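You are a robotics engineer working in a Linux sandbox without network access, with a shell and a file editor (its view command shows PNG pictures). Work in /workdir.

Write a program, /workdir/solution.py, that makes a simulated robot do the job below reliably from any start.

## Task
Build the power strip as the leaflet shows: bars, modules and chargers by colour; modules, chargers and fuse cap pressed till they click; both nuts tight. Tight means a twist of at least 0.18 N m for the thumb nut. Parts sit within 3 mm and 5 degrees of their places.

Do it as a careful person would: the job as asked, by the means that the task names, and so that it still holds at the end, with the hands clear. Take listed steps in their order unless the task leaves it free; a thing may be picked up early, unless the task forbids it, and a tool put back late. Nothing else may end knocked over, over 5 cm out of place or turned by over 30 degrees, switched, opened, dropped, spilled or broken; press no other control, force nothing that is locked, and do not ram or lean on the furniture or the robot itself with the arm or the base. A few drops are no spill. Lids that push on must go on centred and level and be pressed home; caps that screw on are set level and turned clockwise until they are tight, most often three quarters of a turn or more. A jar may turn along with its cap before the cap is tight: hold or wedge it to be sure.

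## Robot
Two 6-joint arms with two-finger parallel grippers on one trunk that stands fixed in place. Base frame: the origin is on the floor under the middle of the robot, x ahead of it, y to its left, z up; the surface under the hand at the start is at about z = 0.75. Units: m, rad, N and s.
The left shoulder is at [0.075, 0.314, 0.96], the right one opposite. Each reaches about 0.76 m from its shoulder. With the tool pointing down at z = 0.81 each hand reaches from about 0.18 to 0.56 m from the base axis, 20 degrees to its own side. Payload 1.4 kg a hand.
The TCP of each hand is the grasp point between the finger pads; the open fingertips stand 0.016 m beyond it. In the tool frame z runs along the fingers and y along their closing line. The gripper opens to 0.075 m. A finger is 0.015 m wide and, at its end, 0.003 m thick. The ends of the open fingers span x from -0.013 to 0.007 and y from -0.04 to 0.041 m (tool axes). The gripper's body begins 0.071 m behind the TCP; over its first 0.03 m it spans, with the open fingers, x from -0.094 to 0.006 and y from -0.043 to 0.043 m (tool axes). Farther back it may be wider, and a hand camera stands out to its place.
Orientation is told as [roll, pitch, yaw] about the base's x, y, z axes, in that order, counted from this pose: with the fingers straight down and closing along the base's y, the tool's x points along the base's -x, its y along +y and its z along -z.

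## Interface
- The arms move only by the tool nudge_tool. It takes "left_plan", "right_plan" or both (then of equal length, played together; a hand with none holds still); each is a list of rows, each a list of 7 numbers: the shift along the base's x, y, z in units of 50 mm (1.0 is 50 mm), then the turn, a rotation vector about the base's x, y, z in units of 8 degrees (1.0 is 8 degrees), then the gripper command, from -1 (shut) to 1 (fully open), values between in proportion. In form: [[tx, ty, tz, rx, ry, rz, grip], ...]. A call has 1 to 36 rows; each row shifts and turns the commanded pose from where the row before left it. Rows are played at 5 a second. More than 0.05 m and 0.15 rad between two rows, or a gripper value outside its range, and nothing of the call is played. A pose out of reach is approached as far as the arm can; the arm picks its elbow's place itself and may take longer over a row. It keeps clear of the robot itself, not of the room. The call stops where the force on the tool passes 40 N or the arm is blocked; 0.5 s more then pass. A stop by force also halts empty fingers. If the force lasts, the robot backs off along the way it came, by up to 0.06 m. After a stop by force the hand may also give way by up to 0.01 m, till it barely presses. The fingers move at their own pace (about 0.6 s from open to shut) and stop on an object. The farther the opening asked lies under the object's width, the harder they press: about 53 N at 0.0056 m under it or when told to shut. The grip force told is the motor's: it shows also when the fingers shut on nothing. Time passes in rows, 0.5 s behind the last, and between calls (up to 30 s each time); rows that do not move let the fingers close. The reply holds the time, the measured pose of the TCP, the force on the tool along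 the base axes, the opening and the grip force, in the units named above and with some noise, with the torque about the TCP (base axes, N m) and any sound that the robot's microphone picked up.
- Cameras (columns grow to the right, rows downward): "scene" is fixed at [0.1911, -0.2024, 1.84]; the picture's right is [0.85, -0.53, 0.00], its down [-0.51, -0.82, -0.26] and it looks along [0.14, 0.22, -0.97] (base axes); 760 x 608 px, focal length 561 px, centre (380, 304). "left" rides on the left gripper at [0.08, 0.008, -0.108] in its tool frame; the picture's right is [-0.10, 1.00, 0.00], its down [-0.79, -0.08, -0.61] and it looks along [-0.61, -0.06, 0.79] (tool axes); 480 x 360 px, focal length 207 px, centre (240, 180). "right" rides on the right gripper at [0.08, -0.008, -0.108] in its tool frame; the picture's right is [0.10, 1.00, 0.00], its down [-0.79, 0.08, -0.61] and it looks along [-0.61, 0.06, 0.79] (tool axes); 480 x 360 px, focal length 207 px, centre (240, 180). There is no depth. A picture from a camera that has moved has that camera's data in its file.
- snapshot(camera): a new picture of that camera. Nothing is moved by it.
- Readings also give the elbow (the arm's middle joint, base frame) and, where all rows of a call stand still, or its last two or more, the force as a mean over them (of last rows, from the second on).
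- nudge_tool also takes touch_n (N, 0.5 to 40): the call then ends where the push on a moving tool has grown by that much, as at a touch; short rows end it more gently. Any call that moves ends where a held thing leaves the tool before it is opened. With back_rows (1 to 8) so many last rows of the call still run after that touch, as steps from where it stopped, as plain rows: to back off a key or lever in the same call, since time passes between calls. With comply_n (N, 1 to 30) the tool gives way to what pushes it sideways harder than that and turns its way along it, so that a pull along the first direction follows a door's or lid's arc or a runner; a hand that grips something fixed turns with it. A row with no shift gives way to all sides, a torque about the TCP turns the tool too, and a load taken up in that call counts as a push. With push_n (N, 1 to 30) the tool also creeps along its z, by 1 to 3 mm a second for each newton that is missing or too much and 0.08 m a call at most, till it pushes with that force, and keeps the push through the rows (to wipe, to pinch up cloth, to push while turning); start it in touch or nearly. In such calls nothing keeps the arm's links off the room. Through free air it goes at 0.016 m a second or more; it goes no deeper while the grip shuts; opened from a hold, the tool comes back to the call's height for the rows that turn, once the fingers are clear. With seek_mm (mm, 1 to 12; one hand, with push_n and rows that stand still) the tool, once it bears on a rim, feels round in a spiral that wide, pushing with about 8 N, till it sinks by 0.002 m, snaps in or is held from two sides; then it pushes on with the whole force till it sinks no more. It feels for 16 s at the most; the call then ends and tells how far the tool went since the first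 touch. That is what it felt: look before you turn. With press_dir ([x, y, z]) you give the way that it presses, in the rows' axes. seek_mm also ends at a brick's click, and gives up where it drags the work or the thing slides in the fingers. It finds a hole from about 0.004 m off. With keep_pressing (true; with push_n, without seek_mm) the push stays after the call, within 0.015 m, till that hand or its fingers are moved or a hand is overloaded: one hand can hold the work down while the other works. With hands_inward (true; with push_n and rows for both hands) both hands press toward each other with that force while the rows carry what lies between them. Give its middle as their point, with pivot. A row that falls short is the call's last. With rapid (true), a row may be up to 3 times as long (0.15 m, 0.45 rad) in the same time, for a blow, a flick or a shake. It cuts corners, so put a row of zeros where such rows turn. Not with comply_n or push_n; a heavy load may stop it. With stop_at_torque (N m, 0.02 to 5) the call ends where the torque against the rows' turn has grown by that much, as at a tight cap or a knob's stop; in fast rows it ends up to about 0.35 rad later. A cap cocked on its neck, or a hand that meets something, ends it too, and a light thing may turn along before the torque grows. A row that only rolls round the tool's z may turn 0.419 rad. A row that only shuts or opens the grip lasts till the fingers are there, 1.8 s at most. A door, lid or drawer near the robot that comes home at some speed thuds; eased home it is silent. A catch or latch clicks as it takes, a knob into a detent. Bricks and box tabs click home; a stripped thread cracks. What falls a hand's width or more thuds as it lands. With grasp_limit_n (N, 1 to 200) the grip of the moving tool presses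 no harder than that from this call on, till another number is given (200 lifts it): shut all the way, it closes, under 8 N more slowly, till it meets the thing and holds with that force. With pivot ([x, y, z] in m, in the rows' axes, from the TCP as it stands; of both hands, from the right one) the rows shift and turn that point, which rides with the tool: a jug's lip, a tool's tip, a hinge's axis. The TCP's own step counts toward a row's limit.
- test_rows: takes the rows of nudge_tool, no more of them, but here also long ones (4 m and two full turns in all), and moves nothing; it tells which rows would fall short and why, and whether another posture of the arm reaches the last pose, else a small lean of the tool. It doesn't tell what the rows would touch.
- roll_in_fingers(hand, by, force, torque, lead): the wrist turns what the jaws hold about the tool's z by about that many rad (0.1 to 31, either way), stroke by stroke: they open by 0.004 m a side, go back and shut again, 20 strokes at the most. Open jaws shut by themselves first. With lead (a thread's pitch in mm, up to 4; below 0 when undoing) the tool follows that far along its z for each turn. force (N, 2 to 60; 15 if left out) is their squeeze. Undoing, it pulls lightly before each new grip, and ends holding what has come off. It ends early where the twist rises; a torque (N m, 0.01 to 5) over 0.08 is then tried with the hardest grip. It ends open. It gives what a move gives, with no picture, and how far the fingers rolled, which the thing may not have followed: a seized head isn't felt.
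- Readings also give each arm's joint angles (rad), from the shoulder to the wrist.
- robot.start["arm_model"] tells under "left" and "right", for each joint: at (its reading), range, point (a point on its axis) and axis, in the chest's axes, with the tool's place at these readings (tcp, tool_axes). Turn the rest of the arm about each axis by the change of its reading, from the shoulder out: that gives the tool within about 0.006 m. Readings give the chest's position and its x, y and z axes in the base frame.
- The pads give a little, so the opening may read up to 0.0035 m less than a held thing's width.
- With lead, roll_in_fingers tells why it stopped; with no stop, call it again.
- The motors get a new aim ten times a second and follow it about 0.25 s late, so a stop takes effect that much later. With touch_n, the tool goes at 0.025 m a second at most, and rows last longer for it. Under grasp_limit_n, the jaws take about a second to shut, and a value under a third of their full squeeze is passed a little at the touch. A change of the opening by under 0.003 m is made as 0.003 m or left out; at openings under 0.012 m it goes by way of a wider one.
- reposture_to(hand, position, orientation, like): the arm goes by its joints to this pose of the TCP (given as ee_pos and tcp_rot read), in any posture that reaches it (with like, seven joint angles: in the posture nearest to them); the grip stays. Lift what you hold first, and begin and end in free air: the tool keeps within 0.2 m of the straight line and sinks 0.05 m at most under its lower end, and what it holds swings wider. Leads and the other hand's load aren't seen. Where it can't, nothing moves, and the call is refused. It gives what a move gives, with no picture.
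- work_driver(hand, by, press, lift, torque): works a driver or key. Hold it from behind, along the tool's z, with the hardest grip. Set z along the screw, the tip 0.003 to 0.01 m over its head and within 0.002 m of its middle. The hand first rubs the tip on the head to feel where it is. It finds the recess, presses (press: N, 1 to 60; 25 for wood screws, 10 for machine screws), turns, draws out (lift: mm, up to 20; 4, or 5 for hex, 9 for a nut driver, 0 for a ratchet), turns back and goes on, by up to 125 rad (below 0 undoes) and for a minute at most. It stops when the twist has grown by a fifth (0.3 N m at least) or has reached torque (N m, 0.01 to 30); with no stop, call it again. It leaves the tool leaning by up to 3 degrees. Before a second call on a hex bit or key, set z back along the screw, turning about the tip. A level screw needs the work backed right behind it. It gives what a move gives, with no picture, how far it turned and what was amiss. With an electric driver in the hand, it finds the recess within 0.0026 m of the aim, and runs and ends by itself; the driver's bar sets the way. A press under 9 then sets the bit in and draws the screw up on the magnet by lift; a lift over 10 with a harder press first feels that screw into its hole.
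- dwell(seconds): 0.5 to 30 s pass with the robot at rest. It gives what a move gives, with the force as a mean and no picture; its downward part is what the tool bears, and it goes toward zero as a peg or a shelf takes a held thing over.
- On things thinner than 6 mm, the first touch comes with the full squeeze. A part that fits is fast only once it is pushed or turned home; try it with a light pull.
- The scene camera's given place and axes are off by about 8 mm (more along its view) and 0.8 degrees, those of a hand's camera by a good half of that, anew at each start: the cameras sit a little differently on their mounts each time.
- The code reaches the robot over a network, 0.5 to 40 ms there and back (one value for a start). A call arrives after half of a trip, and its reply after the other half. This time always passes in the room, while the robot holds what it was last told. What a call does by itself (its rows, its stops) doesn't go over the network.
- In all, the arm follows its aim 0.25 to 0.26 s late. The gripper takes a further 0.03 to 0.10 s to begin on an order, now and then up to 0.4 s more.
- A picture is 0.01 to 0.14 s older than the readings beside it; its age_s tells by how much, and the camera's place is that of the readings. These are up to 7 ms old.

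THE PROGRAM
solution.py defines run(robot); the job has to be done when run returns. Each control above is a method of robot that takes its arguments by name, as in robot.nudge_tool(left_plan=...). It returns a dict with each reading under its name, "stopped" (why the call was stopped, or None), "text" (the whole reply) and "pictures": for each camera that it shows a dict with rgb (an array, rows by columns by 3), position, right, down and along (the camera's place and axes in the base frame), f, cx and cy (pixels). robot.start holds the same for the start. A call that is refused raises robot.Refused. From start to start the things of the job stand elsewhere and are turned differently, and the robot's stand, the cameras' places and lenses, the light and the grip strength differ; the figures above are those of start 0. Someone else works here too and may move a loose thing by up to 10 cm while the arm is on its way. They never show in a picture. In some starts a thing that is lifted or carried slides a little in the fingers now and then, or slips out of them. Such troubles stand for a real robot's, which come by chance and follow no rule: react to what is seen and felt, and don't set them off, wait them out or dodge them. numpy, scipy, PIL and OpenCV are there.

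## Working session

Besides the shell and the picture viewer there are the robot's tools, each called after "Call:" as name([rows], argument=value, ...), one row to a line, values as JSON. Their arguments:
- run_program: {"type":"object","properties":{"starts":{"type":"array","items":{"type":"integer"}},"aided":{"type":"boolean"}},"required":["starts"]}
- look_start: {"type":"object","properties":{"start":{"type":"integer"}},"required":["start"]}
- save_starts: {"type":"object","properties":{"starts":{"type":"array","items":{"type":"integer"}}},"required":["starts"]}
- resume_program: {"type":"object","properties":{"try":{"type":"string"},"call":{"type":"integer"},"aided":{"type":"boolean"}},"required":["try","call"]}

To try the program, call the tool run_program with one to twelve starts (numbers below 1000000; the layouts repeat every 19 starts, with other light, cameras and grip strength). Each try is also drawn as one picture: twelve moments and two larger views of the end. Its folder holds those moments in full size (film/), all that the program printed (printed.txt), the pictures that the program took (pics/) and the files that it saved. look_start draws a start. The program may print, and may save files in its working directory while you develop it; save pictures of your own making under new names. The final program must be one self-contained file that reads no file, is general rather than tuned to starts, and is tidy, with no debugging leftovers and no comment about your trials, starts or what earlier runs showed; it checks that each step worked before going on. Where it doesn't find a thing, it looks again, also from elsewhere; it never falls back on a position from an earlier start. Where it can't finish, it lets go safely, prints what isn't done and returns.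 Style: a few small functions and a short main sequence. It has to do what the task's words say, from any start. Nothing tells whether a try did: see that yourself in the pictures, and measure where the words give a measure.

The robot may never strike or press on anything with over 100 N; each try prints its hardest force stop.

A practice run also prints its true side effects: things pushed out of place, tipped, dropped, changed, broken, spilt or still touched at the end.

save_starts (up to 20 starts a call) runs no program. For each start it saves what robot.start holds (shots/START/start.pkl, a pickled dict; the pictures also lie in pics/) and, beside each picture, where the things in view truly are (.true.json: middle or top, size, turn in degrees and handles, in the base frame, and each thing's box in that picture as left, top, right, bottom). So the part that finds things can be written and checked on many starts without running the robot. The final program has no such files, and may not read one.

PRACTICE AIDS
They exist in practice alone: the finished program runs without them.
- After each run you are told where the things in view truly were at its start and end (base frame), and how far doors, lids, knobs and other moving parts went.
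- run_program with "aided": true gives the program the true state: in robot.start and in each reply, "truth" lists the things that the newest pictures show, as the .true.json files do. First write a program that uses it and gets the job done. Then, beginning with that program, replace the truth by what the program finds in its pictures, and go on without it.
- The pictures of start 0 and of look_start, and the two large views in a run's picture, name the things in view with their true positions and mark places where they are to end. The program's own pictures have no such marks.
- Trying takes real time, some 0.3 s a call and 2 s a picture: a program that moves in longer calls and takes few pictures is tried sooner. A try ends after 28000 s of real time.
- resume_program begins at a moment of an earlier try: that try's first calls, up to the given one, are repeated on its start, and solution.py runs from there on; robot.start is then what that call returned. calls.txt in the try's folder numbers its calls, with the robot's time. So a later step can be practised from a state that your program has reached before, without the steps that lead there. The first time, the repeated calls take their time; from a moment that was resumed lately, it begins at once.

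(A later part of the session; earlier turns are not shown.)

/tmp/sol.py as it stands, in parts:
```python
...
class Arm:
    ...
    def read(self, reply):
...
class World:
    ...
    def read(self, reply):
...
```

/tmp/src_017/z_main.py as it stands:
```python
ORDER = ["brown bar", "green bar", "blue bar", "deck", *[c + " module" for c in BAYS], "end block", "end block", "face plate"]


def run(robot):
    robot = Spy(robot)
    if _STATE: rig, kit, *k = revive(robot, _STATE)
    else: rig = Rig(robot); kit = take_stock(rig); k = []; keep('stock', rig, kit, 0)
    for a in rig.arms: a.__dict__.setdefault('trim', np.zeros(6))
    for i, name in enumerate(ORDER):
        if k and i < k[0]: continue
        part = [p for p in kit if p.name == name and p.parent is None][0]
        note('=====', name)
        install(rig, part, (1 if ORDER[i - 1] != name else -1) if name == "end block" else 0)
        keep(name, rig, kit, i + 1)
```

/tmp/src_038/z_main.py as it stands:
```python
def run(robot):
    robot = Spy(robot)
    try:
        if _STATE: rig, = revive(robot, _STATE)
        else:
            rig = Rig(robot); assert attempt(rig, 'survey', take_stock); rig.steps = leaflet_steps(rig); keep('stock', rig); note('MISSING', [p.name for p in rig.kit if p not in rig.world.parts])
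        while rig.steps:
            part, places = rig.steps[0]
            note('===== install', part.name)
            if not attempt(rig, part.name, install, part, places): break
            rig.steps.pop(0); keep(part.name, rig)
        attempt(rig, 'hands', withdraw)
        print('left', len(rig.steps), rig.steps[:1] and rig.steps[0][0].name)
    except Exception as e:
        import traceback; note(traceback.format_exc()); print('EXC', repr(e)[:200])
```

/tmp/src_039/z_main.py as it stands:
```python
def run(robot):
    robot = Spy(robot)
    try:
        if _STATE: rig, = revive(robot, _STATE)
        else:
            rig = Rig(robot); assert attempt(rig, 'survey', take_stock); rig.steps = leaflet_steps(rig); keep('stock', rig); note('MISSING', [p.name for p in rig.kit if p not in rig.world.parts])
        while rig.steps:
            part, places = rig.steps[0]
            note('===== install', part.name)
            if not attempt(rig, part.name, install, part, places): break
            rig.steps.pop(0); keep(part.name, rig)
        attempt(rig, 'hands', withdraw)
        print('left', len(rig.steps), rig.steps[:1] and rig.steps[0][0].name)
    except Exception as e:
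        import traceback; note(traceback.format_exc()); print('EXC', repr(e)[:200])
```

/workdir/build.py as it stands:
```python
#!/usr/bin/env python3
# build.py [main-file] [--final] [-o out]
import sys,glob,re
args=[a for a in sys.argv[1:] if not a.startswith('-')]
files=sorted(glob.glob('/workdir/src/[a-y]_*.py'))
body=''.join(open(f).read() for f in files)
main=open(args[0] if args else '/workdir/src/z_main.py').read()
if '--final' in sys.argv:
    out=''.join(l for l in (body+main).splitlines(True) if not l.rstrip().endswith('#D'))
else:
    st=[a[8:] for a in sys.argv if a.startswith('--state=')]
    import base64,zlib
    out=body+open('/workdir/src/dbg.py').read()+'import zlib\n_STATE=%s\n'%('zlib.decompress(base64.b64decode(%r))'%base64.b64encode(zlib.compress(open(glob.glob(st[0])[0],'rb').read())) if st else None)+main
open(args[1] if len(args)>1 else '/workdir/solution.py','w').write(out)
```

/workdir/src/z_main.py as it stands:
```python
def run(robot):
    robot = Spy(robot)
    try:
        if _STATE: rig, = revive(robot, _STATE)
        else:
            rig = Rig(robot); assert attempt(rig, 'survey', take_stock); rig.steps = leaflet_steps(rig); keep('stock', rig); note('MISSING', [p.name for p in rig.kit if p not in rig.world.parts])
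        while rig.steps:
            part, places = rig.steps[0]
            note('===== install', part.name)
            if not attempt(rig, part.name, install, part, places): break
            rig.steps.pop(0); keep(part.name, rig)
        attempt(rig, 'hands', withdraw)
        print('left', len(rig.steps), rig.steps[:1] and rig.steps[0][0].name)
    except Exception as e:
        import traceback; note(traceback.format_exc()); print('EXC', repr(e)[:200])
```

```bash
cd /workdir && ps aux | grep python | head -5 | cut -c1-200; cat t18.py; free -m | head -2
```

```text
agent     3884  0.0  0.0   4320  2688 ?        S    22:55   0:00 grep python
# offline planner over stored worlds: t18.py [layouts] ; env K=regex of names to show always
from t11 import *
import glob,sys,os,re
WAY=[]
S.note=lambda *a:WAY.append(a)
def cw(*a):
    try: return cheapest_way(*a)
    except Trouble: return None
def desc(arm,h):
    q=arm.joints_for(h)/DEG
    return 'ln%d r%d e%d w%d'%(np.arccos(-h[2,2])/DEG,round(np.arcsin(h[2,1])/DEG),q[2],q[5])
def one(f):
    out=[]
    w,views,tr=pickle.load(open(f,'rb')); ch=w.parts[0]; out.append('L%d'%(int(f[-6:-4])%19))
    for p in w.parts: p.__dict__={**Part(p.name).__dict__,**p.__dict__}; p.shape=SHAPES[p.name]
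    fh=[p for p in w.parts if p.name=='fuse holder']
    if fh and not [p for p in w.parts if p.name=='fuse']: w.put(w.add('fuse'),None,fh[0].where()@shifted(z=3),doubt(1,1))
    class rig: world=w; chassis=ch; kit=w.parts[1:]; spots=[p.where()[:2,3] for p in w.parts if p.kind in('module','block')]
    for part,Se in leaflet_steps(rig):
        name=part.name
        t=time.time(); G=Grasps(part); goals=[ch.where()@s for s in Se]
        if re.search(os.environ.get('ONLY','.'),name):
          st=free_stops(rig,part)
          if part.kind=='bar' and part.tipped():
            T=part.where(); G=Grasps(part,[45*np.sign(T[1,0])]); goals=[pose([0.35,-0.06,0.87])@turned(Z,-50)@turned(Y,-45)@turned(Z,90*np.sign(T[1,0])-heading(T[:3,0]))@pose(axes=T[:3,:3])]
          WAY.clear(); way=cw(w,part,G,goals,st); cost=way and WAY[0][2]
          if way:
            pl=[part.where(),*goals,*st]; at=0; s=''
            for a,g,e in WAY[0][3]:
                arm=w.arms[a]; s+=' | %s w%d %s %s -> %s'%(arm.name[0],G.widths[g]*1e3,((G.held[g]@PAD)[:3,3]*1e3).round().astype(int).tolist(),desc(arm,pl[at]@(G.held if at else G.taken)[g]),desc(arm,pl[e]@G.held[g])); at=e
            if cost>8+6*len(WAY[0][3]) or (part.long and cost>7): out.append('  %s %.1f %s'%(name,cost,s))
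          else: out.append('  NONE %s %s'%(name,part.where()[:3,3]*1e3))
        part.parent,part.local=ch,Se[0]
    return '\n'.join(out)
from multiprocessing import Pool
fs=[f for f in sorted(glob.glob('/tmp/w_*.pkl')) if len(sys.argv)==1 or str(int(f[-6:-4])%19) in sys.argv]
for o in Pool(2).imap(one,fs): print(o,flush=True)
               total        used        free      shared  buff/cache   available
Mem:            3984         379        3642          13         173        3604
```

```bash
cd /workdir && kill -- -$(cat /tmp/bash_jobs.1000/4f260a21917c/pid); export OMP_NUM_THREADS=1; sed -i 's/        part.parent,part.local=ch,Se\[0\]/        part.home,part.fitted=part.where(),True; part.parent,part.local=ch,Se[0]/; s/for o in Pool(2).imap(one,fs)/for o in map(one,fs)/' t18.py; timeout 500 python3 t18.py 2>&1 | cut -c1-170 | grep -v " bar \| deck " | tr '\n' '~' | sed 's/~L/ L/g' | tr '~' '\n'
```

```text
L5
  fuse cap 15.8  | l w20 [0, 0, 21] ln57 r0 e39 w6 -> ln56 r0 e108 w1 L6 L8 L9 L10 L11 L14 L17
  thumb nut 20.3  | r w28 [0, 0, 19] ln56 r0 e46 w20 -> ln57 r0 e70 w-46 | l w26 [0, 0, 12] ln0 r0 e101 w12 -> ln0 r0 e89 w0 L18
  face plate 7.2  | r w58 [0, 0, 2] ln23 r0 e103 w-106 -> ln24 r0 e44 w-107 L2
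  white charger 14.2  | r w33 [-4, 0, 28] ln45 r0 e121 w-3 -> ln45 r0 e115 w-114
```

```bash
cd /workdir && export OMP_NUM_THREADS=1 && python3 build.py exp/m_drop.py && python3 -c "import solution" && rm -rf /tmp/src_041 && cp -r src /tmp/src_041
```

```text
(no output)
```

Call:
run_program(starts=[152,156,162,171,153,154,160,164,165,178], aided=true)

```text
start 152: the program ran to its end; ended at 545 s after 337 calls; force stops 0; side effects: none; picture: runs/041_start152/film.png
truly, at the start (base frame, m): strip chassis middle [0.388, 0.122, 0.784], turned -87.0 degrees; brown bus bar middle [0.576, 0.296, 0.759], turned -89.0 degrees; green bus bar middle [0.529, 0.314, 0.761], turned -87.0 degrees; blue bus bar middle [0.463, 0.31, 0.761], turned -87.0 degrees; module deck middle [0.517, -0.082, 0.766], turned -87.0 degrees; face plate middle [0.284, 0.111, 0.764], turned -86.0 degrees; end block middle [0.284, -0.13, 0.76], turned -94.0 degrees; end block middle [0.309, -0.353, 0.76], turned -137.0 degrees; cartridge fuse middle [0.398, 0.457, 0.769], turned -87.0 degrees; fuse module middle [0.312, 0.491, 0.766], turned -101.0 degrees; lamp module middle [0.322, 0.386, 0.765], turned -96.0 degrees; white socket module middle [0.217, 0.502, 0.764], turned 0.0 degrees; red socket module middle [0.403, 0.379, 0.764], turned -71.0 degrees; blue socket module middle [0.247, 0.415, 0.764], turned 38.0 degrees; usb module middle [0.317, 0.575, 0.764], turned 4.0 degrees; thumb nut middle [0.26, -0.281, 0.758], turned 48.0 degrees
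truly, at the end (base frame, m): strip chassis middle [0.388, 0.122, 0.784], turned -87.0 degrees; brown bus bar middle [0.369, 0.119, 0.767], turned 93.0 degrees; green bus bar middle [0.455, 0.172, 0.753], turned 96.0 degrees; module deck middle [0.388, 0.122, 0.782], turned -87.0 degrees; face plate middle [0.284, 0.111, 0.764], turned -86.0 degrees; end block middle [0.309, -0.353, 0.76], turned -137.0 degrees; cartridge fuse middle [0.398, 0.457, 0.769], turned -87.0 degrees; fuse module middle [0.312, 0.491, 0.766], turned -101.0 degrees; lamp module middle [0.322, 0.386, 0.765], turned -96.0 degrees; white socket module middle [0.217, 0.502, 0.764], turned 0.0 degrees; red socket module middle [0.403, 0.379, 0.764], turned -71.0 degrees; blue socket module middle [0.247, 0.415, 0.764], turned 38.0 degrees; usb module middle [0.317, 0.575, 0.764], turned 4.0 degrees; thumb nut middle [0.26, -0.281, 0.758], turned 48.0 degrees; thumb nut middle [0.289, -0.228, 0.758], turned -80.0 degrees; fuse cap middle [0.408, 0.608, 0.762], turned -97.0 degrees
green bar: dropped
green bar: the arm was stopped
green bar: the arm was stopped
green bar: the arm was stopped
green bar: the fingers did not close on it
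green bar: the fingers did not close on it
FAILED green bar
deck: it is not where it was
left 0 []

start 156: the program ran to its end; ended at 460 s after 276 calls; force stops 0; side effects: none; picture: runs/041_start156/film.png
truly, at the start (base frame, m): strip chassis middle [0.384, 0.123, 0.784], turned -88.0 degrees; brown bus bar middle [0.496, 0.312, 0.761], turned -87.0 degrees; green bus bar middle [0.529, 0.314, 0.761], turned -87.0 degrees; blue bus bar middle [0.463, 0.31, 0.761], turned -87.0 degrees; module deck middle [0.56, -0.044, 0.766], turned -86.0 degrees; face plate middle [0.276, 0.113, 0.764], turned -84.0 degrees; end block middle [0.258, -0.125, 0.76], turned 9.0 degrees; end block middle [0.323, -0.195, 0.76], turned -4.0 degrees; cartridge fuse middle [0.398, 0.457, 0.769], turned -87.0 degrees; fuse module middle [0.318, 0.441, 0.766], turned -169.0 degrees; lamp module middle [0.325, 0.373, 0.765], turned -92.0 degrees; white socket module middle [0.219, 0.55, 0.764], turned 151.0 degrees; red socket module middle [0.399, 0.367, 0.764], turned -81.0 degrees; blue socket module middle [0.246, 0.394, 0.764], turned -170.0 degrees; usb module middle [0.471, 0.631, 0.764], turned -97.0 degrees; thumb nut middle [0.436, -0.174, 0.758], turned -150.0 degrees
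truly, at the end (base frame, m): strip chassis middle [0.384, 0.123, 0.784], turned -88.0 degrees; brown bus bar middle [0.365, 0.121, 0.767], turned -88.0 degrees; green bus bar middle [0.484, 0.215, 0.753], turned -88.0 degrees; blue bus bar middle [0.435, 0.16, 0.751], turned -88.0 degrees; module deck middle [0.384, 0.123, 0.782], turned -88.0 degrees; face plate middle [0.276, 0.113, 0.764], turned -84.0 degrees; end block middle [0.258, -0.125, 0.76], turned 9.0 degrees; end block middle [0.323, -0.195, 0.76], turned -4.0 degrees; cartridge fuse middle [0.398, 0.457, 0.769], turned -87.0 degrees; fuse module middle [0.318, 0.441, 0.766], turned -169.0 degrees; lamp module middle [0.325, 0.373, 0.765], turned -92.0 degrees; red socket module middle [0.399, 0.367, 0.764], turned -81.0 degrees; usb module middle [0.471, 0.631, 0.764], turned -97.0 degrees; thumb nut middle [0.436, -0.174, 0.758], turned -150.0 degrees; thumb nut middle [0.278, -0.321, 0.758], turned 65.0 degrees; fuse cap middle [0.347, 0.645, 0.762], turned 87.0 degrees
green bar: dropped
green bar: no hand can bring it to its place
green bar: no hand can bring it to its place
green bar: no hand can bring it to its place
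green bar: no hand can bring it to its place
green bar: no hand can bring it to its place
FAILED green bar
blue bar: dropped
blue bar: no hand can bring it to its place
blue bar: no hand can bring it to its place
blue bar: no hand can bring it to its place
blue bar: no hand can bring it to its place
blue bar: no hand can bring it to its place
FAILED blue bar
left 0 []

start 162: the program ran to its end; ended at 474 s after 334 calls; force stops 0; side effects: none; picture: runs/041_start162/film.png
truly, at the start (base frame, m): strip chassis middle [0.488, 0.121, 0.784], turned -87.0 degrees; brown bus bar middle [0.596, 0.312, 0.761], turned -87.0 degrees; green bus bar middle [0.678, 0.267, 0.759], turned -99.0 degrees; blue bus bar middle [0.563, 0.31, 0.761], turned -87.0 degrees; module deck middle [0.622, -0.085, 0.766], turned -90.0 degrees; face plate middle [0.372, 0.109, 0.764], turned -86.0 degrees; end block middle [0.389, -0.133, 0.76], turned -92.0 degrees; end block middle [0.39, -0.351, 0.76], turned -104.0 degrees; cartridge fuse middle [0.498, 0.457, 0.769], turned -87.0 degrees; fuse module middle [0.435, 0.49, 0.766], turned -44.0 degrees; lamp module middle [0.412, 0.399, 0.765], turned -67.0 degrees; white socket module middle [0.337, 0.458, 0.764], turned -25.0 degrees; red socket module middle [0.51, 0.398, 0.764], turned 1.0 degrees; blue socket module middle [0.341, 0.384, 0.764], turned -90.0 degrees; usb module middle [0.331, 0.593, 0.764], turned -124.0 degrees; thumb nut middle [0.463, -0.107, 0.758], turned -19.0 degrees
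truly, at the end (base frame, m): strip chassis middle [0.488, 0.121, 0.784], turned -87.0 degrees; green bus bar middle [0.574, 0.376, 0.759], turned -160.0 degrees; module deck middle [0.487, 0.12, 0.782], turned -87.0 degrees; face plate middle [0.372, 0.109, 0.764], turned -86.0 degrees; end block middle [0.389, -0.133, 0.76], turned -92.0 degrees; end block middle [0.39, -0.351, 0.76], turned -104.0 degrees; cartridge fuse middle [0.498, 0.457, 0.769], turned -87.0 degrees; fuse module middle [0.435, 0.49, 0.766], turned -44.0 degrees; lamp module middle [0.412, 0.399, 0.765], turned -67.0 degrees; white socket module middle [0.337, 0.458, 0.764], turned -25.0 degrees; red socket module middle [0.51, 0.398, 0.764], turned 1.0 degrees; blue socket module middle [0.341, 0.384, 0.764], turned -90.0 degrees; thumb nut middle [0.463, -0.107, 0.758], turned -19.0 degrees; thumb nut middle [0.337, -0.23, 0.758], turned -62.0 degrees; fuse cap middle [0.532, 0.619, 0.762], turned -100.0 degrees; white test charger middle [0.392, -0.267, 0.761], turned 89.0 degrees
brown bar: dropped
green bar: dropped
green bar: the fingers did not close on it
green bar: the hand cannot get there
green bar: no hand can bring it to its place
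green bar: no hand can bring it to its place
green bar: no hand can bring it to its place
FAILED green bar
blue bar: dropped
left 0 []

start 171: the program ran to its end; ended at 615 s after 411 calls; force stops 0; side effects: none; picture: runs/041_start171/film.png
truly, at the start (base frame, m): strip chassis middle [0.388, 0.122, 0.784], turned -87.0 degrees; brown bus bar middle [0.576, 0.296, 0.759], turned -89.0 degrees; green bus bar middle [0.529, 0.314, 0.761], turned -87.0 degrees; blue bus bar middle [0.463, 0.31, 0.761], turned -87.0 degrees; module deck middle [0.517, -0.082, 0.766], turned -87.0 degrees; face plate middle [0.284, 0.111, 0.764], turned -86.0 degrees; end block middle [0.284, -0.13, 0.76], turned -94.0 degrees; end block middle [0.309, -0.353, 0.76], turned -137.0 degrees; cartridge fuse middle [0.398, 0.457, 0.769], turned -87.0 degrees; fuse module middle [0.312, 0.491, 0.766], turned -101.0 degrees; lamp module middle [0.322, 0.386, 0.765], turned -96.0 degrees; white socket module middle [0.217, 0.502, 0.764], turned 0.0 degrees; red socket module middle [0.403, 0.379, 0.764], turned -71.0 degrees; blue socket module middle [0.247, 0.415, 0.764], turned 38.0 degrees; usb module middle [0.317, 0.575, 0.764], turned 4.0 degrees; thumb nut middle [0.26, -0.281, 0.758], turned 48.0 degrees
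truly, at the end (base frame, m): strip chassis middle [0.388, 0.122, 0.784], turned -87.0 degrees; brown bus bar middle [0.369, 0.122, 0.767], turned -87.0 degrees; module deck middle [0.387, 0.122, 0.782], turned -87.0 degrees; face plate middle [0.284, 0.111, 0.764], turned -86.0 degrees; end block middle [0.284, -0.13, 0.76], turned -94.0 degrees; end block middle [0.309, -0.353, 0.76], turned -137.0 degrees; cartridge fuse middle [0.398, 0.457, 0.769], turned -87.0 degrees; fuse module middle [0.312, 0.491, 0.766], turned -101.0 degrees; lamp module middle [0.322, 0.386, 0.765], turned -96.0 degrees; white socket module middle [0.217, 0.502, 0.764], turned 0.0 degrees; red socket module middle [0.403, 0.379, 0.764], turned -71.0 degrees; blue socket module middle [0.247, 0.415, 0.764], turned 38.0 degrees; usb module middle [0.317, 0.575, 0.764], turned 4.0 degrees; thumb nut middle [0.26, -0.281, 0.758], turned 48.0 degrees; thumb nut middle [0.289, -0.228, 0.758], turned -80.0 degrees; fuse cap middle [0.408, 0.608, 0.762], turned -97.0 degrees
brown bar: dropped
blue bar: dropped
deck: dropped
deck: it was not found
left 0 []

start 153: the program ran to its end; ended at 2974 s after 2106 calls; force stops 1, the hardest at 50 N; side effects: none; picture: runs/041_start153/film.png
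truly, at the start (base frame, m): strip chassis middle [0.538, -0.029, 0.784], turned -87.0 degrees; brown bus bar middle [0.646, 0.162, 0.761], turned -87.0 degrees; green bus bar middle [0.679, 0.164, 0.761], turned -87.0 degrees; blue bus bar middle [0.613, 0.16, 0.761], turned -87.0 degrees; module deck middle [0.669, -0.192, 0.766], turned -91.0 degrees; face plate middle [0.398, -0.034, 0.764], turned -84.0 degrees; end block middle [0.415, -0.278, 0.76], turned 153.0 degrees; end block middle [0.659, -0.435, 0.76], turned -161.0 degrees; cartridge fuse middle [0.548, 0.307, 0.769], turned -87.0 degrees; fuse module middle [0.436, 0.306, 0.766], turned -79.0 degrees; lamp module middle [0.477, 0.236, 0.765], turned -167.0 degrees; white socket module middle [0.453, 0.374, 0.764], turned -83.0 degrees; red socket module middle [0.546, 0.254, 0.764], turned -78.0 degrees; blue socket module middle [0.385, 0.213, 0.764], turned -64.0 degrees; usb module middle [0.531, 0.388, 0.764], turned -131.0 degrees; thumb nut middle [0.573, -0.317, 0.758], turned -107.0 degrees
truly, at the end (base frame, m): strip chassis middle [0.543, -0.028, 0.784], turned -89.0 degrees; brown bus bar middle [0.524, -0.029, 0.767], turned -89.0 degrees; module deck middle [0.543, -0.028, 0.782], turned -89.0 degrees; face plate middle [0.543, -0.028, 0.805], turned -89.0 degrees; end block middle [0.547, -0.199, 0.793], turned 91.0 degrees; fuse module middle [0.54, 0.097, 0.799], turned -89.0 degrees; lamp module middle [0.541, 0.047, 0.799], turned 91.0 degrees; white socket module middle [0.47, 0.18, 0.771], turned -151.0 degrees; red socket module middle [0.683, 0.051, 0.769], turned 0.0 degrees; blue socket module middle [0.545, -0.103, 0.797], turned -89.0 degrees; usb module middle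 [0.545, -0.153, 0.797], turned -89.0 degrees; thumb nut middle [0.539, 0.144, 0.815], turned -69.0 degrees; thumb nut middle [0.547, -0.2, 0.815], turned -125.0 degrees; fuse cap middle [0.54, 0.097, 0.823], turned 175.0 degrees; white test charger middle [0.55, -0.009, 0.818], turned -85.0 degrees; red test charger middle [0.517, -0.307, 0.784], turned -87.0 degrees
green bar: the arm was stopped
grey module: dropped
white module: dropped
white module: no hand can bring it to its place
white module: no hand can bring it to its place
white module: no hand can bring it to its place
white module: no hand can bring it to its place
white module: no hand can bring it to its place
FAILED white module
red module: dropped
red module: it was not found
red module: it was not found
red module: no hand can bring it to its place
red module: it was not found
red module: it was not found
FAILED red module
blue module: dropped
green module: it is not where it was
end block: dropped
end block: dropped
face plate: dropped
thumb nut: it is not where it was
fuse: dropped
fuse: no hand can bring it to its place
fuse: it is not where it was
fuse cap: dropped
white charger: dropped
white charger: it does not go in
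white charger: it does not go in
white charger: the arm was stopped
white charger: the hand cannot get there
white charger: it is not where it was
FAILED white charger
left 3 white charger

start 154: the program ran to its end; ended at 1508 s after 793 calls; force stops 0; side effects: none; picture: runs/041_start154/film.png
truly, at the start (base frame, m): strip chassis middle [0.388, -0.029, 0.784], turned -87.0 degrees; brown bus bar middle [0.496, 0.162, 0.761], turned -87.0 degrees; green bus bar middle [0.529, 0.164, 0.761], turned -87.0 degrees; blue bus bar middle [0.463, 0.16, 0.761], turned -87.0 degrees; module deck middle [0.541, -0.195, 0.766], turned -94.0 degrees; face plate middle [0.253, -0.08, 0.764], turned -82.0 degrees; end block middle [0.358, -0.256, 0.761], turned -93.0 degrees; end block middle [0.331, -0.453, 0.76], turned 4.0 degrees; cartridge fuse middle [0.398, 0.307, 0.769], turned -87.0 degrees; fuse module middle [0.246, 0.267, 0.766], turned -74.0 degrees; lamp module middle [0.314, 0.272, 0.765], turned -81.0 degrees; white socket module middle [0.227, 0.366, 0.764], turned 22.0 degrees; red socket module middle [0.399, 0.227, 0.764], turned -87.0 degrees; blue socket module middle [0.248, 0.178, 0.764], turned 59.0 degrees; usb module middle [0.414, 0.467, 0.764], turned 73.0 degrees; thumb nut middle [0.296, -0.369, 0.758], turned -33.0 degrees
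truly, at the end (base frame, m): 
black module: dropped
black module: it is not where it was
black module: no hand can bring it to its place
black module: no hand can bring it to its place
black module: no hand can bring it to its place
black module: no hand can bring it to its place
FAILED black module
grey module: dropped
grey module: it was not found
grey module: it was not found
grey module: it was not found
grey module: it was not found
grey module: it was not found
FAILED grey module
red module: dropped
red module: it lies another way round
red module: it is not where it was
blue module: dropped
blue module: no hand can bring it to its place
blue module: it is not held as it should be
blue module: it is not where it was
blue module: it was not found
blue module: no hand can bring it to its place
FAILED blue module
left 12 blue module

start 160: the program ran to its end; ended at 1526 s after 864 calls; force stops 0; side effects: none; picture: runs/041_start160/film.png
truly, at the start (base frame, m): strip chassis middle [0.427, -0.088, 0.784], turned -88.0 degrees; brown bus bar middle [0.546, 0.112, 0.761], turned -87.0 degrees; green bus bar middle [0.579, 0.114, 0.761], turned -87.0 degrees; blue bus bar middle [0.513, 0.11, 0.761], turned -87.0 degrees; module deck middle [0.567, -0.282, 0.766], turned -87.0 degrees; face plate middle [0.33, -0.116, 0.764], turned -87.0 degrees; end block middle [0.341, -0.373, 0.76], turned -89.0 degrees; end block middle [0.342, -0.489, 0.76], turned 102.0 degrees; fuse module middle [0.464, 0.335, 0.766], turned -10.0 degrees; lamp module middle [0.371, 0.169, 0.765], turned -89.0 degrees; white socket module middle [0.312, 0.247, 0.764], turned -11.0 degrees; red socket module middle [0.436, 0.19, 0.764], turned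 -90.0 degrees; blue socket module middle [0.308, 0.12, 0.764], turned -93.0 degrees; usb module middle [0.263, 0.359, 0.764], turned -96.0 degrees; thumb nut middle [0.659, -0.349, 0.758], turned -83.0 degrees; thumb nut middle [0.499, -0.553, 0.758], turned -93.0 degrees
truly, at the end (base frame, m): strip chassis middle [0.427, -0.088, 0.784], turned -88.0 degrees; brown bus bar middle [0.408, -0.089, 0.767], turned -88.0 degrees; module deck middle [0.428, -0.089, 0.782], turned -88.0 degrees; face plate middle [0.329, -0.116, 0.764], turned -87.0 degrees; end block middle [0.341, -0.373, 0.76], turned -89.0 degrees; end block middle [0.342, -0.489, 0.76], turned 102.0 degrees; cartridge fuse middle [0.448, 0.257, 0.769], turned -87.0 degrees; fuse module middle [0.494, 0.067, 0.766], turned -29.0 degrees; lamp module middle [0.426, -0.014, 0.799], turned -88.0 degrees; white socket module middle [0.428, -0.064, 0.797], turned 91.0 degrees; red socket module middle [0.429, -0.114, 0.797], turned -88.0 degrees; blue socket module middle [0.267, -0.036, 0.771], turned -105.0 degrees; usb module middle [0.371, -0.109, 0.774], turned 176.0 degrees; thumb nut middle [0.659, -0.349, 0.758], turned -83.0 degrees; thumb nut middle [0.499, -0.553, 0.758], turned -93.0 degrees; fuse cap middle [0.431, 0.396, 0.762], turned 56.0 degrees
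black module: dropped
black module: it is not where it was
black module: no hand can bring it to its place
black module: no hand can bring it to its place
black module: it is not where it was
black module: it is not where it was
FAILED black module
grey module: dropped
blue module: dropped
blue module: it was not found
blue module: it was not found
blue module: it is not where it was
blue module: it was not found
blue module: no hand can bring it to its place
FAILED blue module
green module: dropped
green module: it was not found
green module: it was not found
green module: it was not found
green module: it was not found
green module: it was not found
FAILED green module
left 11 green module

start 164: the program ran to its end; ended at 2874 s after 2282 calls; force stops 0; side effects: none; picture: runs/041_start164/film.png
truly, at the start (base frame, m): strip chassis middle [0.382, -0.025, 0.784], turned -86.0 degrees; brown bus bar middle [0.496, 0.162, 0.761], turned -87.0 degrees; green bus bar middle [0.55, 0.168, 0.759], turned -88.0 degrees; blue bus bar middle [0.463, 0.16, 0.761], turned -87.0 degrees; module deck middle [0.531, -0.27, 0.766], turned -79.0 degrees; face plate middle [0.256, -0.039, 0.764], turned -82.0 degrees; end block middle [0.295, -0.273, 0.76], turned 69.0 degrees; end block middle [0.411, -0.512, 0.76], turned 125.0 degrees; cartridge fuse middle [0.398, 0.307, 0.769], turned -87.0 degrees; fuse module middle [0.345, 0.313, 0.766], turned -94.0 degrees; lamp module middle [0.323, 0.231, 0.765], turned -92.0 degrees; white socket module middle [0.23, 0.32, 0.764], turned -83.0 degrees; red socket module middle [0.403, 0.227, 0.764], turned -88.0 degrees; blue socket module middle [0.25, 0.221, 0.764], turned 6.0 degrees; usb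 module middle [0.285, 0.41, 0.764], turned 9.0 degrees; thumb nut middle [0.299, -0.335, 0.758], turned -26.0 degrees
truly, at the end (base frame, m): strip chassis middle [0.382, -0.024, 0.784], turned -86.0 degrees; brown bus bar middle [0.363, -0.027, 0.767], turned -86.0 degrees; module deck middle [0.382, -0.025, 0.782], turned -86.0 degrees; face plate middle [0.382, -0.024, 0.805], turned -87.0 degrees; end block middle [0.372, 0.147, 0.793], turned 93.0 degrees; end block middle [0.393, -0.196, 0.793], turned -86.0 degrees; cartridge fuse middle [0.414, 0.192, 0.753], turned -160.0 degrees; fuse module middle [0.375, 0.1, 0.799], turned -86.0 degrees; lamp module middle [0.378, 0.05, 0.799], turned 93.0 degrees; white socket module middle [0.356, 0.483, 0.764], turned 83.0 degrees; red socket module middle [0.384, -0.049, 0.797], turned -86.0 degrees; blue socket module middle [0.387, -0.099, 0.797], turned 93.0 degrees; usb module middle [0.39, -0.149, 0.797], turned -87.0 degrees; thumb nut middle [0.372, 0.147, 0.815], turned -141.0 degrees; thumb nut middle [0.393, -0.196, 0.815], turned 15.0 degrees; fuse cap middle [0.404, 0.224, 0.762], turned -134.0 degrees
grey module: it is not where it was
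white module: dropped
white module: the hand cannot get there
white module: the fingers did not close on it
white module: the fingers did not close on it
white module: it is not where it was
white module: it is not where it was
FAILED white module
green module: dropped
end block: dropped
end block: dropped
face plate: dropped
thumb nut: dropped
thumb nut: it lies another way round
fuse: dropped
fuse: the fingers did not close on it
fuse: it is not where it was
fuse: no hand can bring it to its place
fuse: it is not where it was
fuse: it is not where it was
FAILED fuse
fuse cap: dropped
fuse cap: it does not go in
fuse cap: it does not go in
fuse cap: it does not go in
fuse cap: it does not go in
fuse cap: it does not go in
FAILED fuse cap
left 4 fuse cap

start 165: the program ran to its end; ended at 1297 s after 934 calls; force stops 0; side effects: none; picture: runs/041_start165/film.png
truly, at the start (base frame, m): strip chassis middle [0.388, -0.029, 0.784], turned -87.0 degrees; brown bus bar middle [0.496, 0.162, 0.761], turned -87.0 degrees; green bus bar middle [0.585, 0.119, 0.759], turned -95.0 degrees; blue bus bar middle [0.463, 0.16, 0.761], turned -87.0 degrees; module deck middle [0.512, -0.228, 0.766], turned -89.0 degrees; face plate middle [0.28, -0.027, 0.764], turned -88.0 degrees; end block middle [0.274, -0.348, 0.76], turned 143.0 degrees; end block middle [0.329, -0.432, 0.76], turned -175.0 degrees; cartridge fuse middle [0.398, 0.307, 0.769], turned -87.0 degrees; fuse module middle [0.317, 0.34, 0.766], turned -91.0 degrees; lamp module middle [0.324, 0.236, 0.765], turned -77.0 degrees; white socket module middle [0.223, 0.295, 0.764], turned -21.0 degrees; red socket module middle [0.402, 0.222, 0.764], turned -94.0 degrees; blue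 socket module middle [0.25, 0.225, 0.764], turned -78.0 degrees; usb module middle [0.253, 0.395, 0.764], turned -174.0 degrees; thumb nut middle [0.427, -0.391, 0.758], turned -132.0 degrees
truly, at the end (base frame, m): strip chassis middle [0.388, -0.029, 0.784], turned -87.0 degrees; brown bus bar middle [0.369, -0.029, 0.767], turned -87.0 degrees; module deck middle [0.387, -0.029, 0.782], turned -87.0 degrees; face plate middle [0.316, -0.021, 0.759], turned -88.0 degrees; end block middle [0.445, -0.297, 0.767], turned -108.0 degrees; end block middle [0.396, -0.2, 0.793], turned 93.0 degrees; fuse module middle [0.381, 0.096, 0.799], turned 93.0 degrees; lamp module middle [0.383, 0.046, 0.799], turned -87.0 degrees; white socket module middle [0.327, 0.24, 0.764], turned 145.0 degrees; red socket module middle [0.389, -0.054, 0.797], turned 93.0 degrees; blue socket module middle [0.391, -0.104, 0.797], turned -87.0 degrees; usb module middle [0.394, -0.154, 0.797], turned -87.0 degrees; thumb nut middle [0.427, -0.391, 0.758], turned -132.0 degrees; thumb nut middle [0.276, -0.465, 0.758], turned -140.0 degrees; fuse cap middle [0.281, 0.455, 0.762], turned -108.0 degrees; white test charger middle [0.35, -0.541, 0.761], turned 175.0 degrees
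black module: dropped
white module: dropped
white module: no hand can bring it to its place
white module: no hand can bring it to its place
white module: no hand can bring it to its place
white module: the fingers did not close on it
white module: it is not held as it should be
FAILED white module
red module: dropped
green module: the arm was stopped
end block: dropped
end block: no hand can bring it to its place
end block: no hand can bring it to its place
end block: no hand can bring it to its place
end block: no hand can bring it to its place
end block: no hand can bring it to its place
FAILED end block
end block: dropped
face plate: dropped
face plate: no hand can bring it to its place
face plate: no hand can bring it to its place
face plate: no hand can bring it to its place
face plate: no hand can bring it to its place
face plate: no hand can bring it to its place
FAILED face plate
left 8 face plate

start 178: the program ran to its end; ended at 1092 s after 641 calls; force stops 0; side effects: none; picture: runs/041_start178/film.png
truly, at the start (base frame, m): strip chassis middle [0.329, 0.059, 0.784], turned 95.0 degrees; brown bus bar middle [0.446, 0.262, 0.761], turned -87.0 degrees; green bus bar middle [0.508, 0.271, 0.751], turned -84.0 degrees; blue bus bar middle [0.413, 0.26, 0.761], turned -87.0 degrees; module deck middle [0.468, -0.128, 0.766], turned -90.0 degrees; face plate middle [0.205, 0.063, 0.764], turned -84.0 degrees; end block middle [0.411, -0.397, 0.76], turned 22.0 degrees; end block middle [0.33, -0.439, 0.76], turned -177.0 degrees; cartridge fuse middle [0.348, 0.407, 0.769], turned -87.0 degrees; fuse module middle [0.279, 0.428, 0.766], turned -88.0 degrees; lamp module middle [0.287, 0.339, 0.765], turned -89.0 degrees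; white socket module middle [0.184, 0.451, 0.764], turned -32.0 degrees; red socket module middle [0.35, 0.302, 0.764], turned 4.0 degrees; blue socket module middle [0.189, 0.339, 0.764], turned -72.0 degrees; usb module middle [0.416, 0.461, 0.764], turned -100.0 degrees; thumb nut middle [0.381, -0.219, 0.758], turned -110.0 degrees
truly, at the end (base frame, m): strip chassis middle [0.329, 0.059, 0.784], turned 95.0 degrees; blue bus bar middle [0.31, 0.056, 0.767], turned -85.0 degrees; module deck middle [0.329, 0.06, 0.782], turned 95.0 degrees; face plate middle [0.205, 0.063, 0.764], turned -84.0 degrees; end block middle [0.411, -0.397, 0.76], turned 22.0 degrees; end block middle [0.33, -0.439, 0.76], turned -177.0 degrees; cartridge fuse middle [0.348, 0.407, 0.769], turned -87.0 degrees; fuse module middle [0.279, 0.428, 0.766], turned -88.0 degrees; lamp module middle [0.418, 0.201, 0.769], turned 151.0 degrees; white socket module middle [0.385, 0.271, 0.772], turned -58.0 degrees; red socket module middle [0.441, 0.144, 0.765], turned -119.0 degrees; blue socket module middle [0.322, 0.134, 0.797], turned -86.0 degrees; usb module middle [0.318, 0.184, 0.797], turned -85.0 degrees; thumb nut middle [0.381, -0.219, 0.758], turned -110.0 degrees; thumb nut middle [0.203, -0.232, 0.758], turned -19.0 degrees; fuse cap middle [0.277, 0.525, 0.762], turned 22.0 degrees
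red module: dropped
red module: it is not where it was
red module: no hand can bring it to its place
red module: it was not found
red module: it is not where it was
red module: no hand can bring it to its place
FAILED red module
white module: dropped
white module: no hand can bring it to its place
white module: no hand can bring it to its place
white module: no hand can bring it to its place
white module: no hand can bring it to its place
white module: no hand can bring it to its place
FAILED white module
grey module: dropped
grey module: no hand can bring it to its place
grey module: no hand can bring it to its place
grey module: it lies another way round
grey module: no hand can bring it to its place
grey module: it lies another way round
FAILED grey module
left 12 grey module
```

```bash
cd /workdir && export OMP_NUM_THREADS=1 && python3 build.py; cat > t59.py <<'E'
import glob,re,sys
for d in sorted(glob.glob('runs/'+sys.argv[1]+'*')):
    T=open(d+'/log.txt').read().split('===== install ')[1:]
    for t in T:
        L=t.split('\n'); k=[i for i,l in enumerate(L) if l.startswith('DROP') or 'left the tool' in l]
        if not k: continue
        tr=[re.sub(r"'|centre|: ","",l.split(' true ')[1]) for l in L[k[0]:] if 'TRUE '+L[0] in l and not l.endswith('None')]
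        st=[l.split()[1] for l in L if l.startswith('KEEP') and 'trouble' in l]
        print(d[-3:],'FAIL' if 'FAILED' in t else 'ok%d '%len(st),L[0],tr[:1],st[:2])
E
python3 t59.py 041 | cut -c1-150; ls -la runs/041*/shots.pkl | awk '{print $5/1e6}' | tr '\n' ' '
```

```text
152 FAIL green bar ['{[0.423, 0.182, 0.769], size[0.289, 0.003, 0.018], yaw146.0, tilt95, foot_top_z[0.75, 0.788]}'] ['112', '133']
153 ok1  green bar ['{[0.678, 0.164, 0.765], size[0.289, 0.003, 0.018], yaw-87.0, tilt11, foot_top_z[0.75, 0.78]}'] ['120']
153 ok1  grey module ['{[0.527, 0.12, 0.826], size[0.044, 0.044, 0.031], yaw110.0, tilt26, foot_top_z[0.8, 0.852]}'] ['331']
153 FAIL white module ['{[0.455, 0.187, 0.771], size[0.044, 0.044, 0.028], yaw171.0, tilt96, foot_top_z[0.748, 0.795]}'] ['396', '406']
153 FAIL red module ['{[0.683, 0.051, 0.769], size[0.044, 0.044, 0.028], yaw0.0, tilt163, foot_top_z[0.749, 0.789]}'] ['453', '492']
153 ok1  blue module ['{[0.538, -0.053, 0.797], size[0.044, 0.044, 0.028], yaw-87.0, tilt0, foot_top_z[0.783, 0.811]}'] ['639']
153 ok1  end block ['{[0.403, 0.22, 0.76], size[0.034, 0.056, 0.02], yaw-40.0, tilt180, foot_top_z[0.75, 0.77]}'] ['795']
153 ok1  end block ['{[0.596, -0.281, 0.761], size[0.034, 0.056, 0.02], yaw-119.0, tilt2, foot_top_z[0.75, 0.772]}'] ['861']
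153 ok1  face plate ['{[0.445, -0.026, 0.764], size[0.38, 0.058, 0.004], yaw-85.0, tilt0, foot_top_z[0.762, 0.766]}'] ['954']
153 ok3  fuse ['{[0.55, 0.3, 0.779], size[0.006, 0.006, 0.032], yaw-87.0, tilt0, foot_top_z[0.763, 0.795]}'] ['1406', '1416']
153 ok1  fuse cap ['{[0.647, 0.21, 0.764], size[0.021, 0.021, 0.024], yaw-171.0, tilt0, foot_top_z[0.752, 0.776]}'] ['1502']
153 FAIL white charger ['{[0.643, -0.414, 0.761], size[0.022, 0.033, 0.06], yaw-12.0, tilt90, foot_top_z[0.75, 0.772]}'] ['1567', '1821']
154 FAIL black module ['{[0.388, 0.084, 0.807], size[0.044, 0.044, 0.032], yaw-52.0, tilt82, foot_top_z[0.783, 0.831]}'] ['266', '289']
154 FAIL grey module ['{[0.469, 0.144, 0.767], size[0.044, 0.044, 0.031], yaw-95.0, tilt180, foot_top_z[0.752, 0.783]}'] ['354', '394']
154 ok3  red module ['{[0.581, 0.046, 0.764], size[0.044, 0.044, 0.028], yaw14.0, tilt0, foot_top_z[0.75, 0.778]}'] ['607', '621']
154 FAIL blue module ['{[0.496, -0.052, 0.764], size[0.044, 0.044, 0.028], yaw81.0, tilt180, foot_top_z[0.75, 0.778]}'] ['700', '712']
156 FAIL green bar ['{[0.484, 0.215, 0.753], size[0.289, 0.003, 0.018], yaw-88.0, tilt90, foot_top_z[0.752, 0.755]}'] ['116', '126']
156 FAIL blue bar ['{[0.435, 0.16, 0.751], size[0.289, 0.003, 0.018], yaw-88.0, tilt90, foot_top_z[0.75, 0.753]}'] ['174', '184']
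160 FAIL black module ['{[0.498, 0.055, 0.767], size[0.044, 0.044, 0.032], yaw-73.0, tilt167, foot_top_z[0.746, 0.789]}'] ['270', '299']
160 ok1  grey module ['{[0.396, 0.135, 0.765], size[0.044, 0.044, 0.031], yaw-82.0, tilt0, foot_top_z[0.75, 0.781]}'] ['370']
160 FAIL blue module ['{[0.268, -0.036, 0.771], size[0.044, 0.044, 0.028], yaw-106.0, tilt24, foot_top_z[0.75, 0.793]}'] ['507', '546']
160 FAIL green module ['{[0.371, -0.109, 0.774], size[0.044, 0.044, 0.028], yaw176.0, tilt131, foot_top_z[0.748, 0.8]}'] ['681', '718']
162 ok1  brown bar ['{[0.535, 0.232, 0.776], size[0.289, 0.003, 0.018], yaw-144.0, tilt6, foot_top_z[0.755, 0.797]}'] ['64']
162 FAIL green bar ['{[0.635, 0.223, 0.762], size[0.289, 0.003, 0.018], yaw-98.0, tilt91, foot_top_z[0.752, 0.772]}'] ['141', '162']
162 ok1  blue bar ['{[0.52, 0.158, 0.767], size[0.289, 0.003, 0.018], yaw-87.0, tilt0, foot_top_z[0.758, 0.776]}'] ['210']
164 FAIL white module ['{[0.356, 0.483, 0.764], size[0.044, 0.044, 0.028], yaw83.0, tilt0, foot_top_z[0.75, 0.778]}'] ['395', '418']
164 ok1  green module ['{[0.451, 0.029, 0.764], size[0.044, 0.044, 0.028], yaw-45.0, tilt0, foot_top_z[0.75, 0.778]}'] ['580']
164 ok1  end block ['{[0.401, -0.159, 0.821], size[0.034, 0.056, 0.02], yaw80.0, tilt0, foot_top_z[0.811, 0.831]}'] ['643']
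164 ok1  end block ['{[0.419, -0.46, 0.76], size[0.034, 0.056, 0.02], yaw139.0, tilt0, foot_top_z[0.75, 0.77]}'] ['714']
164 ok1  face plate ['{[0.29, -0.043, 0.764], size[0.38, 0.058, 0.004], yaw-97.0, tilt180, foot_top_z[0.762, 0.766]}'] ['780']
164 ok2  thumb nut ['{[0.499, 0.003, 0.763], size[0.029, 0.029, 0.017], yaw144.0, tilt90, foot_top_z[0.744, 0.782]}'] ['877', '891']
164 FAIL fuse ['{[0.415, 0.193, 0.753], size[0.006, 0.006, 0.032], yaw-160.0, tilt90, foot_top_z[0.749, 0.757]}'] ['1224', '1241']
164 FAIL fuse cap ['{[0.447, 0.149, 0.763], size[0.021, 0.021, 0.024], yaw-158.0, tilt172, foot_top_z[0.75, 0.777]}'] ['1290', '1479']
165 ok1  black module ['{[0.321, 0.334, 0.766], size[0.044, 0.044, 0.032], yaw-101.0, tilt0, foot_top_z[0.75, 0.782]}'] ['278']
165 FAIL white module ['{[0.436, 0.278, 0.771], size[0.044, 0.044, 0.028], yaw-3.0, tilt96, foot_top_z[0.748, 0.795]}'] ['394', '404']
165 ok1  red module ['{[0.458, 0.109, 0.766], size[0.044, 0.044, 0.028], yaw5.0, tilt0, foot_top_z[0.752, 0.78]}'] ['491']
165 ok1  green module ['{[0.247, 0.227, 0.764], size[0.044, 0.044, 0.028], yaw137.0, tilt0, foot_top_z[0.75, 0.778]}'] ['589']
165 FAIL end block ['{[0.445, -0.297, 0.767], size[0.034, 0.056, 0.02], yaw-108.0, tilt90, foot_top_z[0.75, 0.784]}'] ['757', '767']
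165 ok1  end block ['{[0.445, -0.297, 0.767], size[0.034, 0.056, 0.02], yaw-108.0, tilt90, foot_top_z[0.75, 0.784]}'] ['814']
165 FAIL face plate ['{[0.316, -0.021, 0.759], size[0.38, 0.058, 0.004], yaw-88.0, tilt14, foot_top_z[0.75, 0.768]}'] ['882', '893']
171 ok1  brown bar ['{[0.504, 0.229, 0.771], size[0.289, 0.003, 0.018], yaw-130.0, tilt90, foot_top_z[0.77, 0.773]}'] ['63']
171 ok1  blue bar ['{[0.42, 0.155, 0.767], size[0.289, 0.003, 0.018], yaw-87.0, tilt0, foot_top_z[0.758, 0.776]}'] ['238']
171 ok2  deck ['{[0.44, 0.085, 0.769], size[0.38, 0.056, 0.009], yaw-87.0, tilt34, foot_top_z[0.75, 0.789]}'] ['315', '354']
178 FAIL red module ['{[0.441, 0.144, 0.765], size[0.044, 0.044, 0.028], yaw-118.0, tilt177, foot_top_z[0.75, 0.781]}'] ['373', '388']
178 FAIL white module ['{[0.385, 0.268, 0.772], size[0.044, 0.044, 0.028], yaw-61.0, tilt101, foot_top_z[0.748, 0.797]}'] ['477', '487']
178 FAIL grey module ['{[0.418, 0.201, 0.769], size[0.044, 0.044, 0.031], yaw151.0, tilt166, foot_top_z[0.749, 0.789]}'] ['535', '573']
84.7853 526.199 213.395 79.7154 231.87 87.296 613.419 251.42 116.677 175.355 
```

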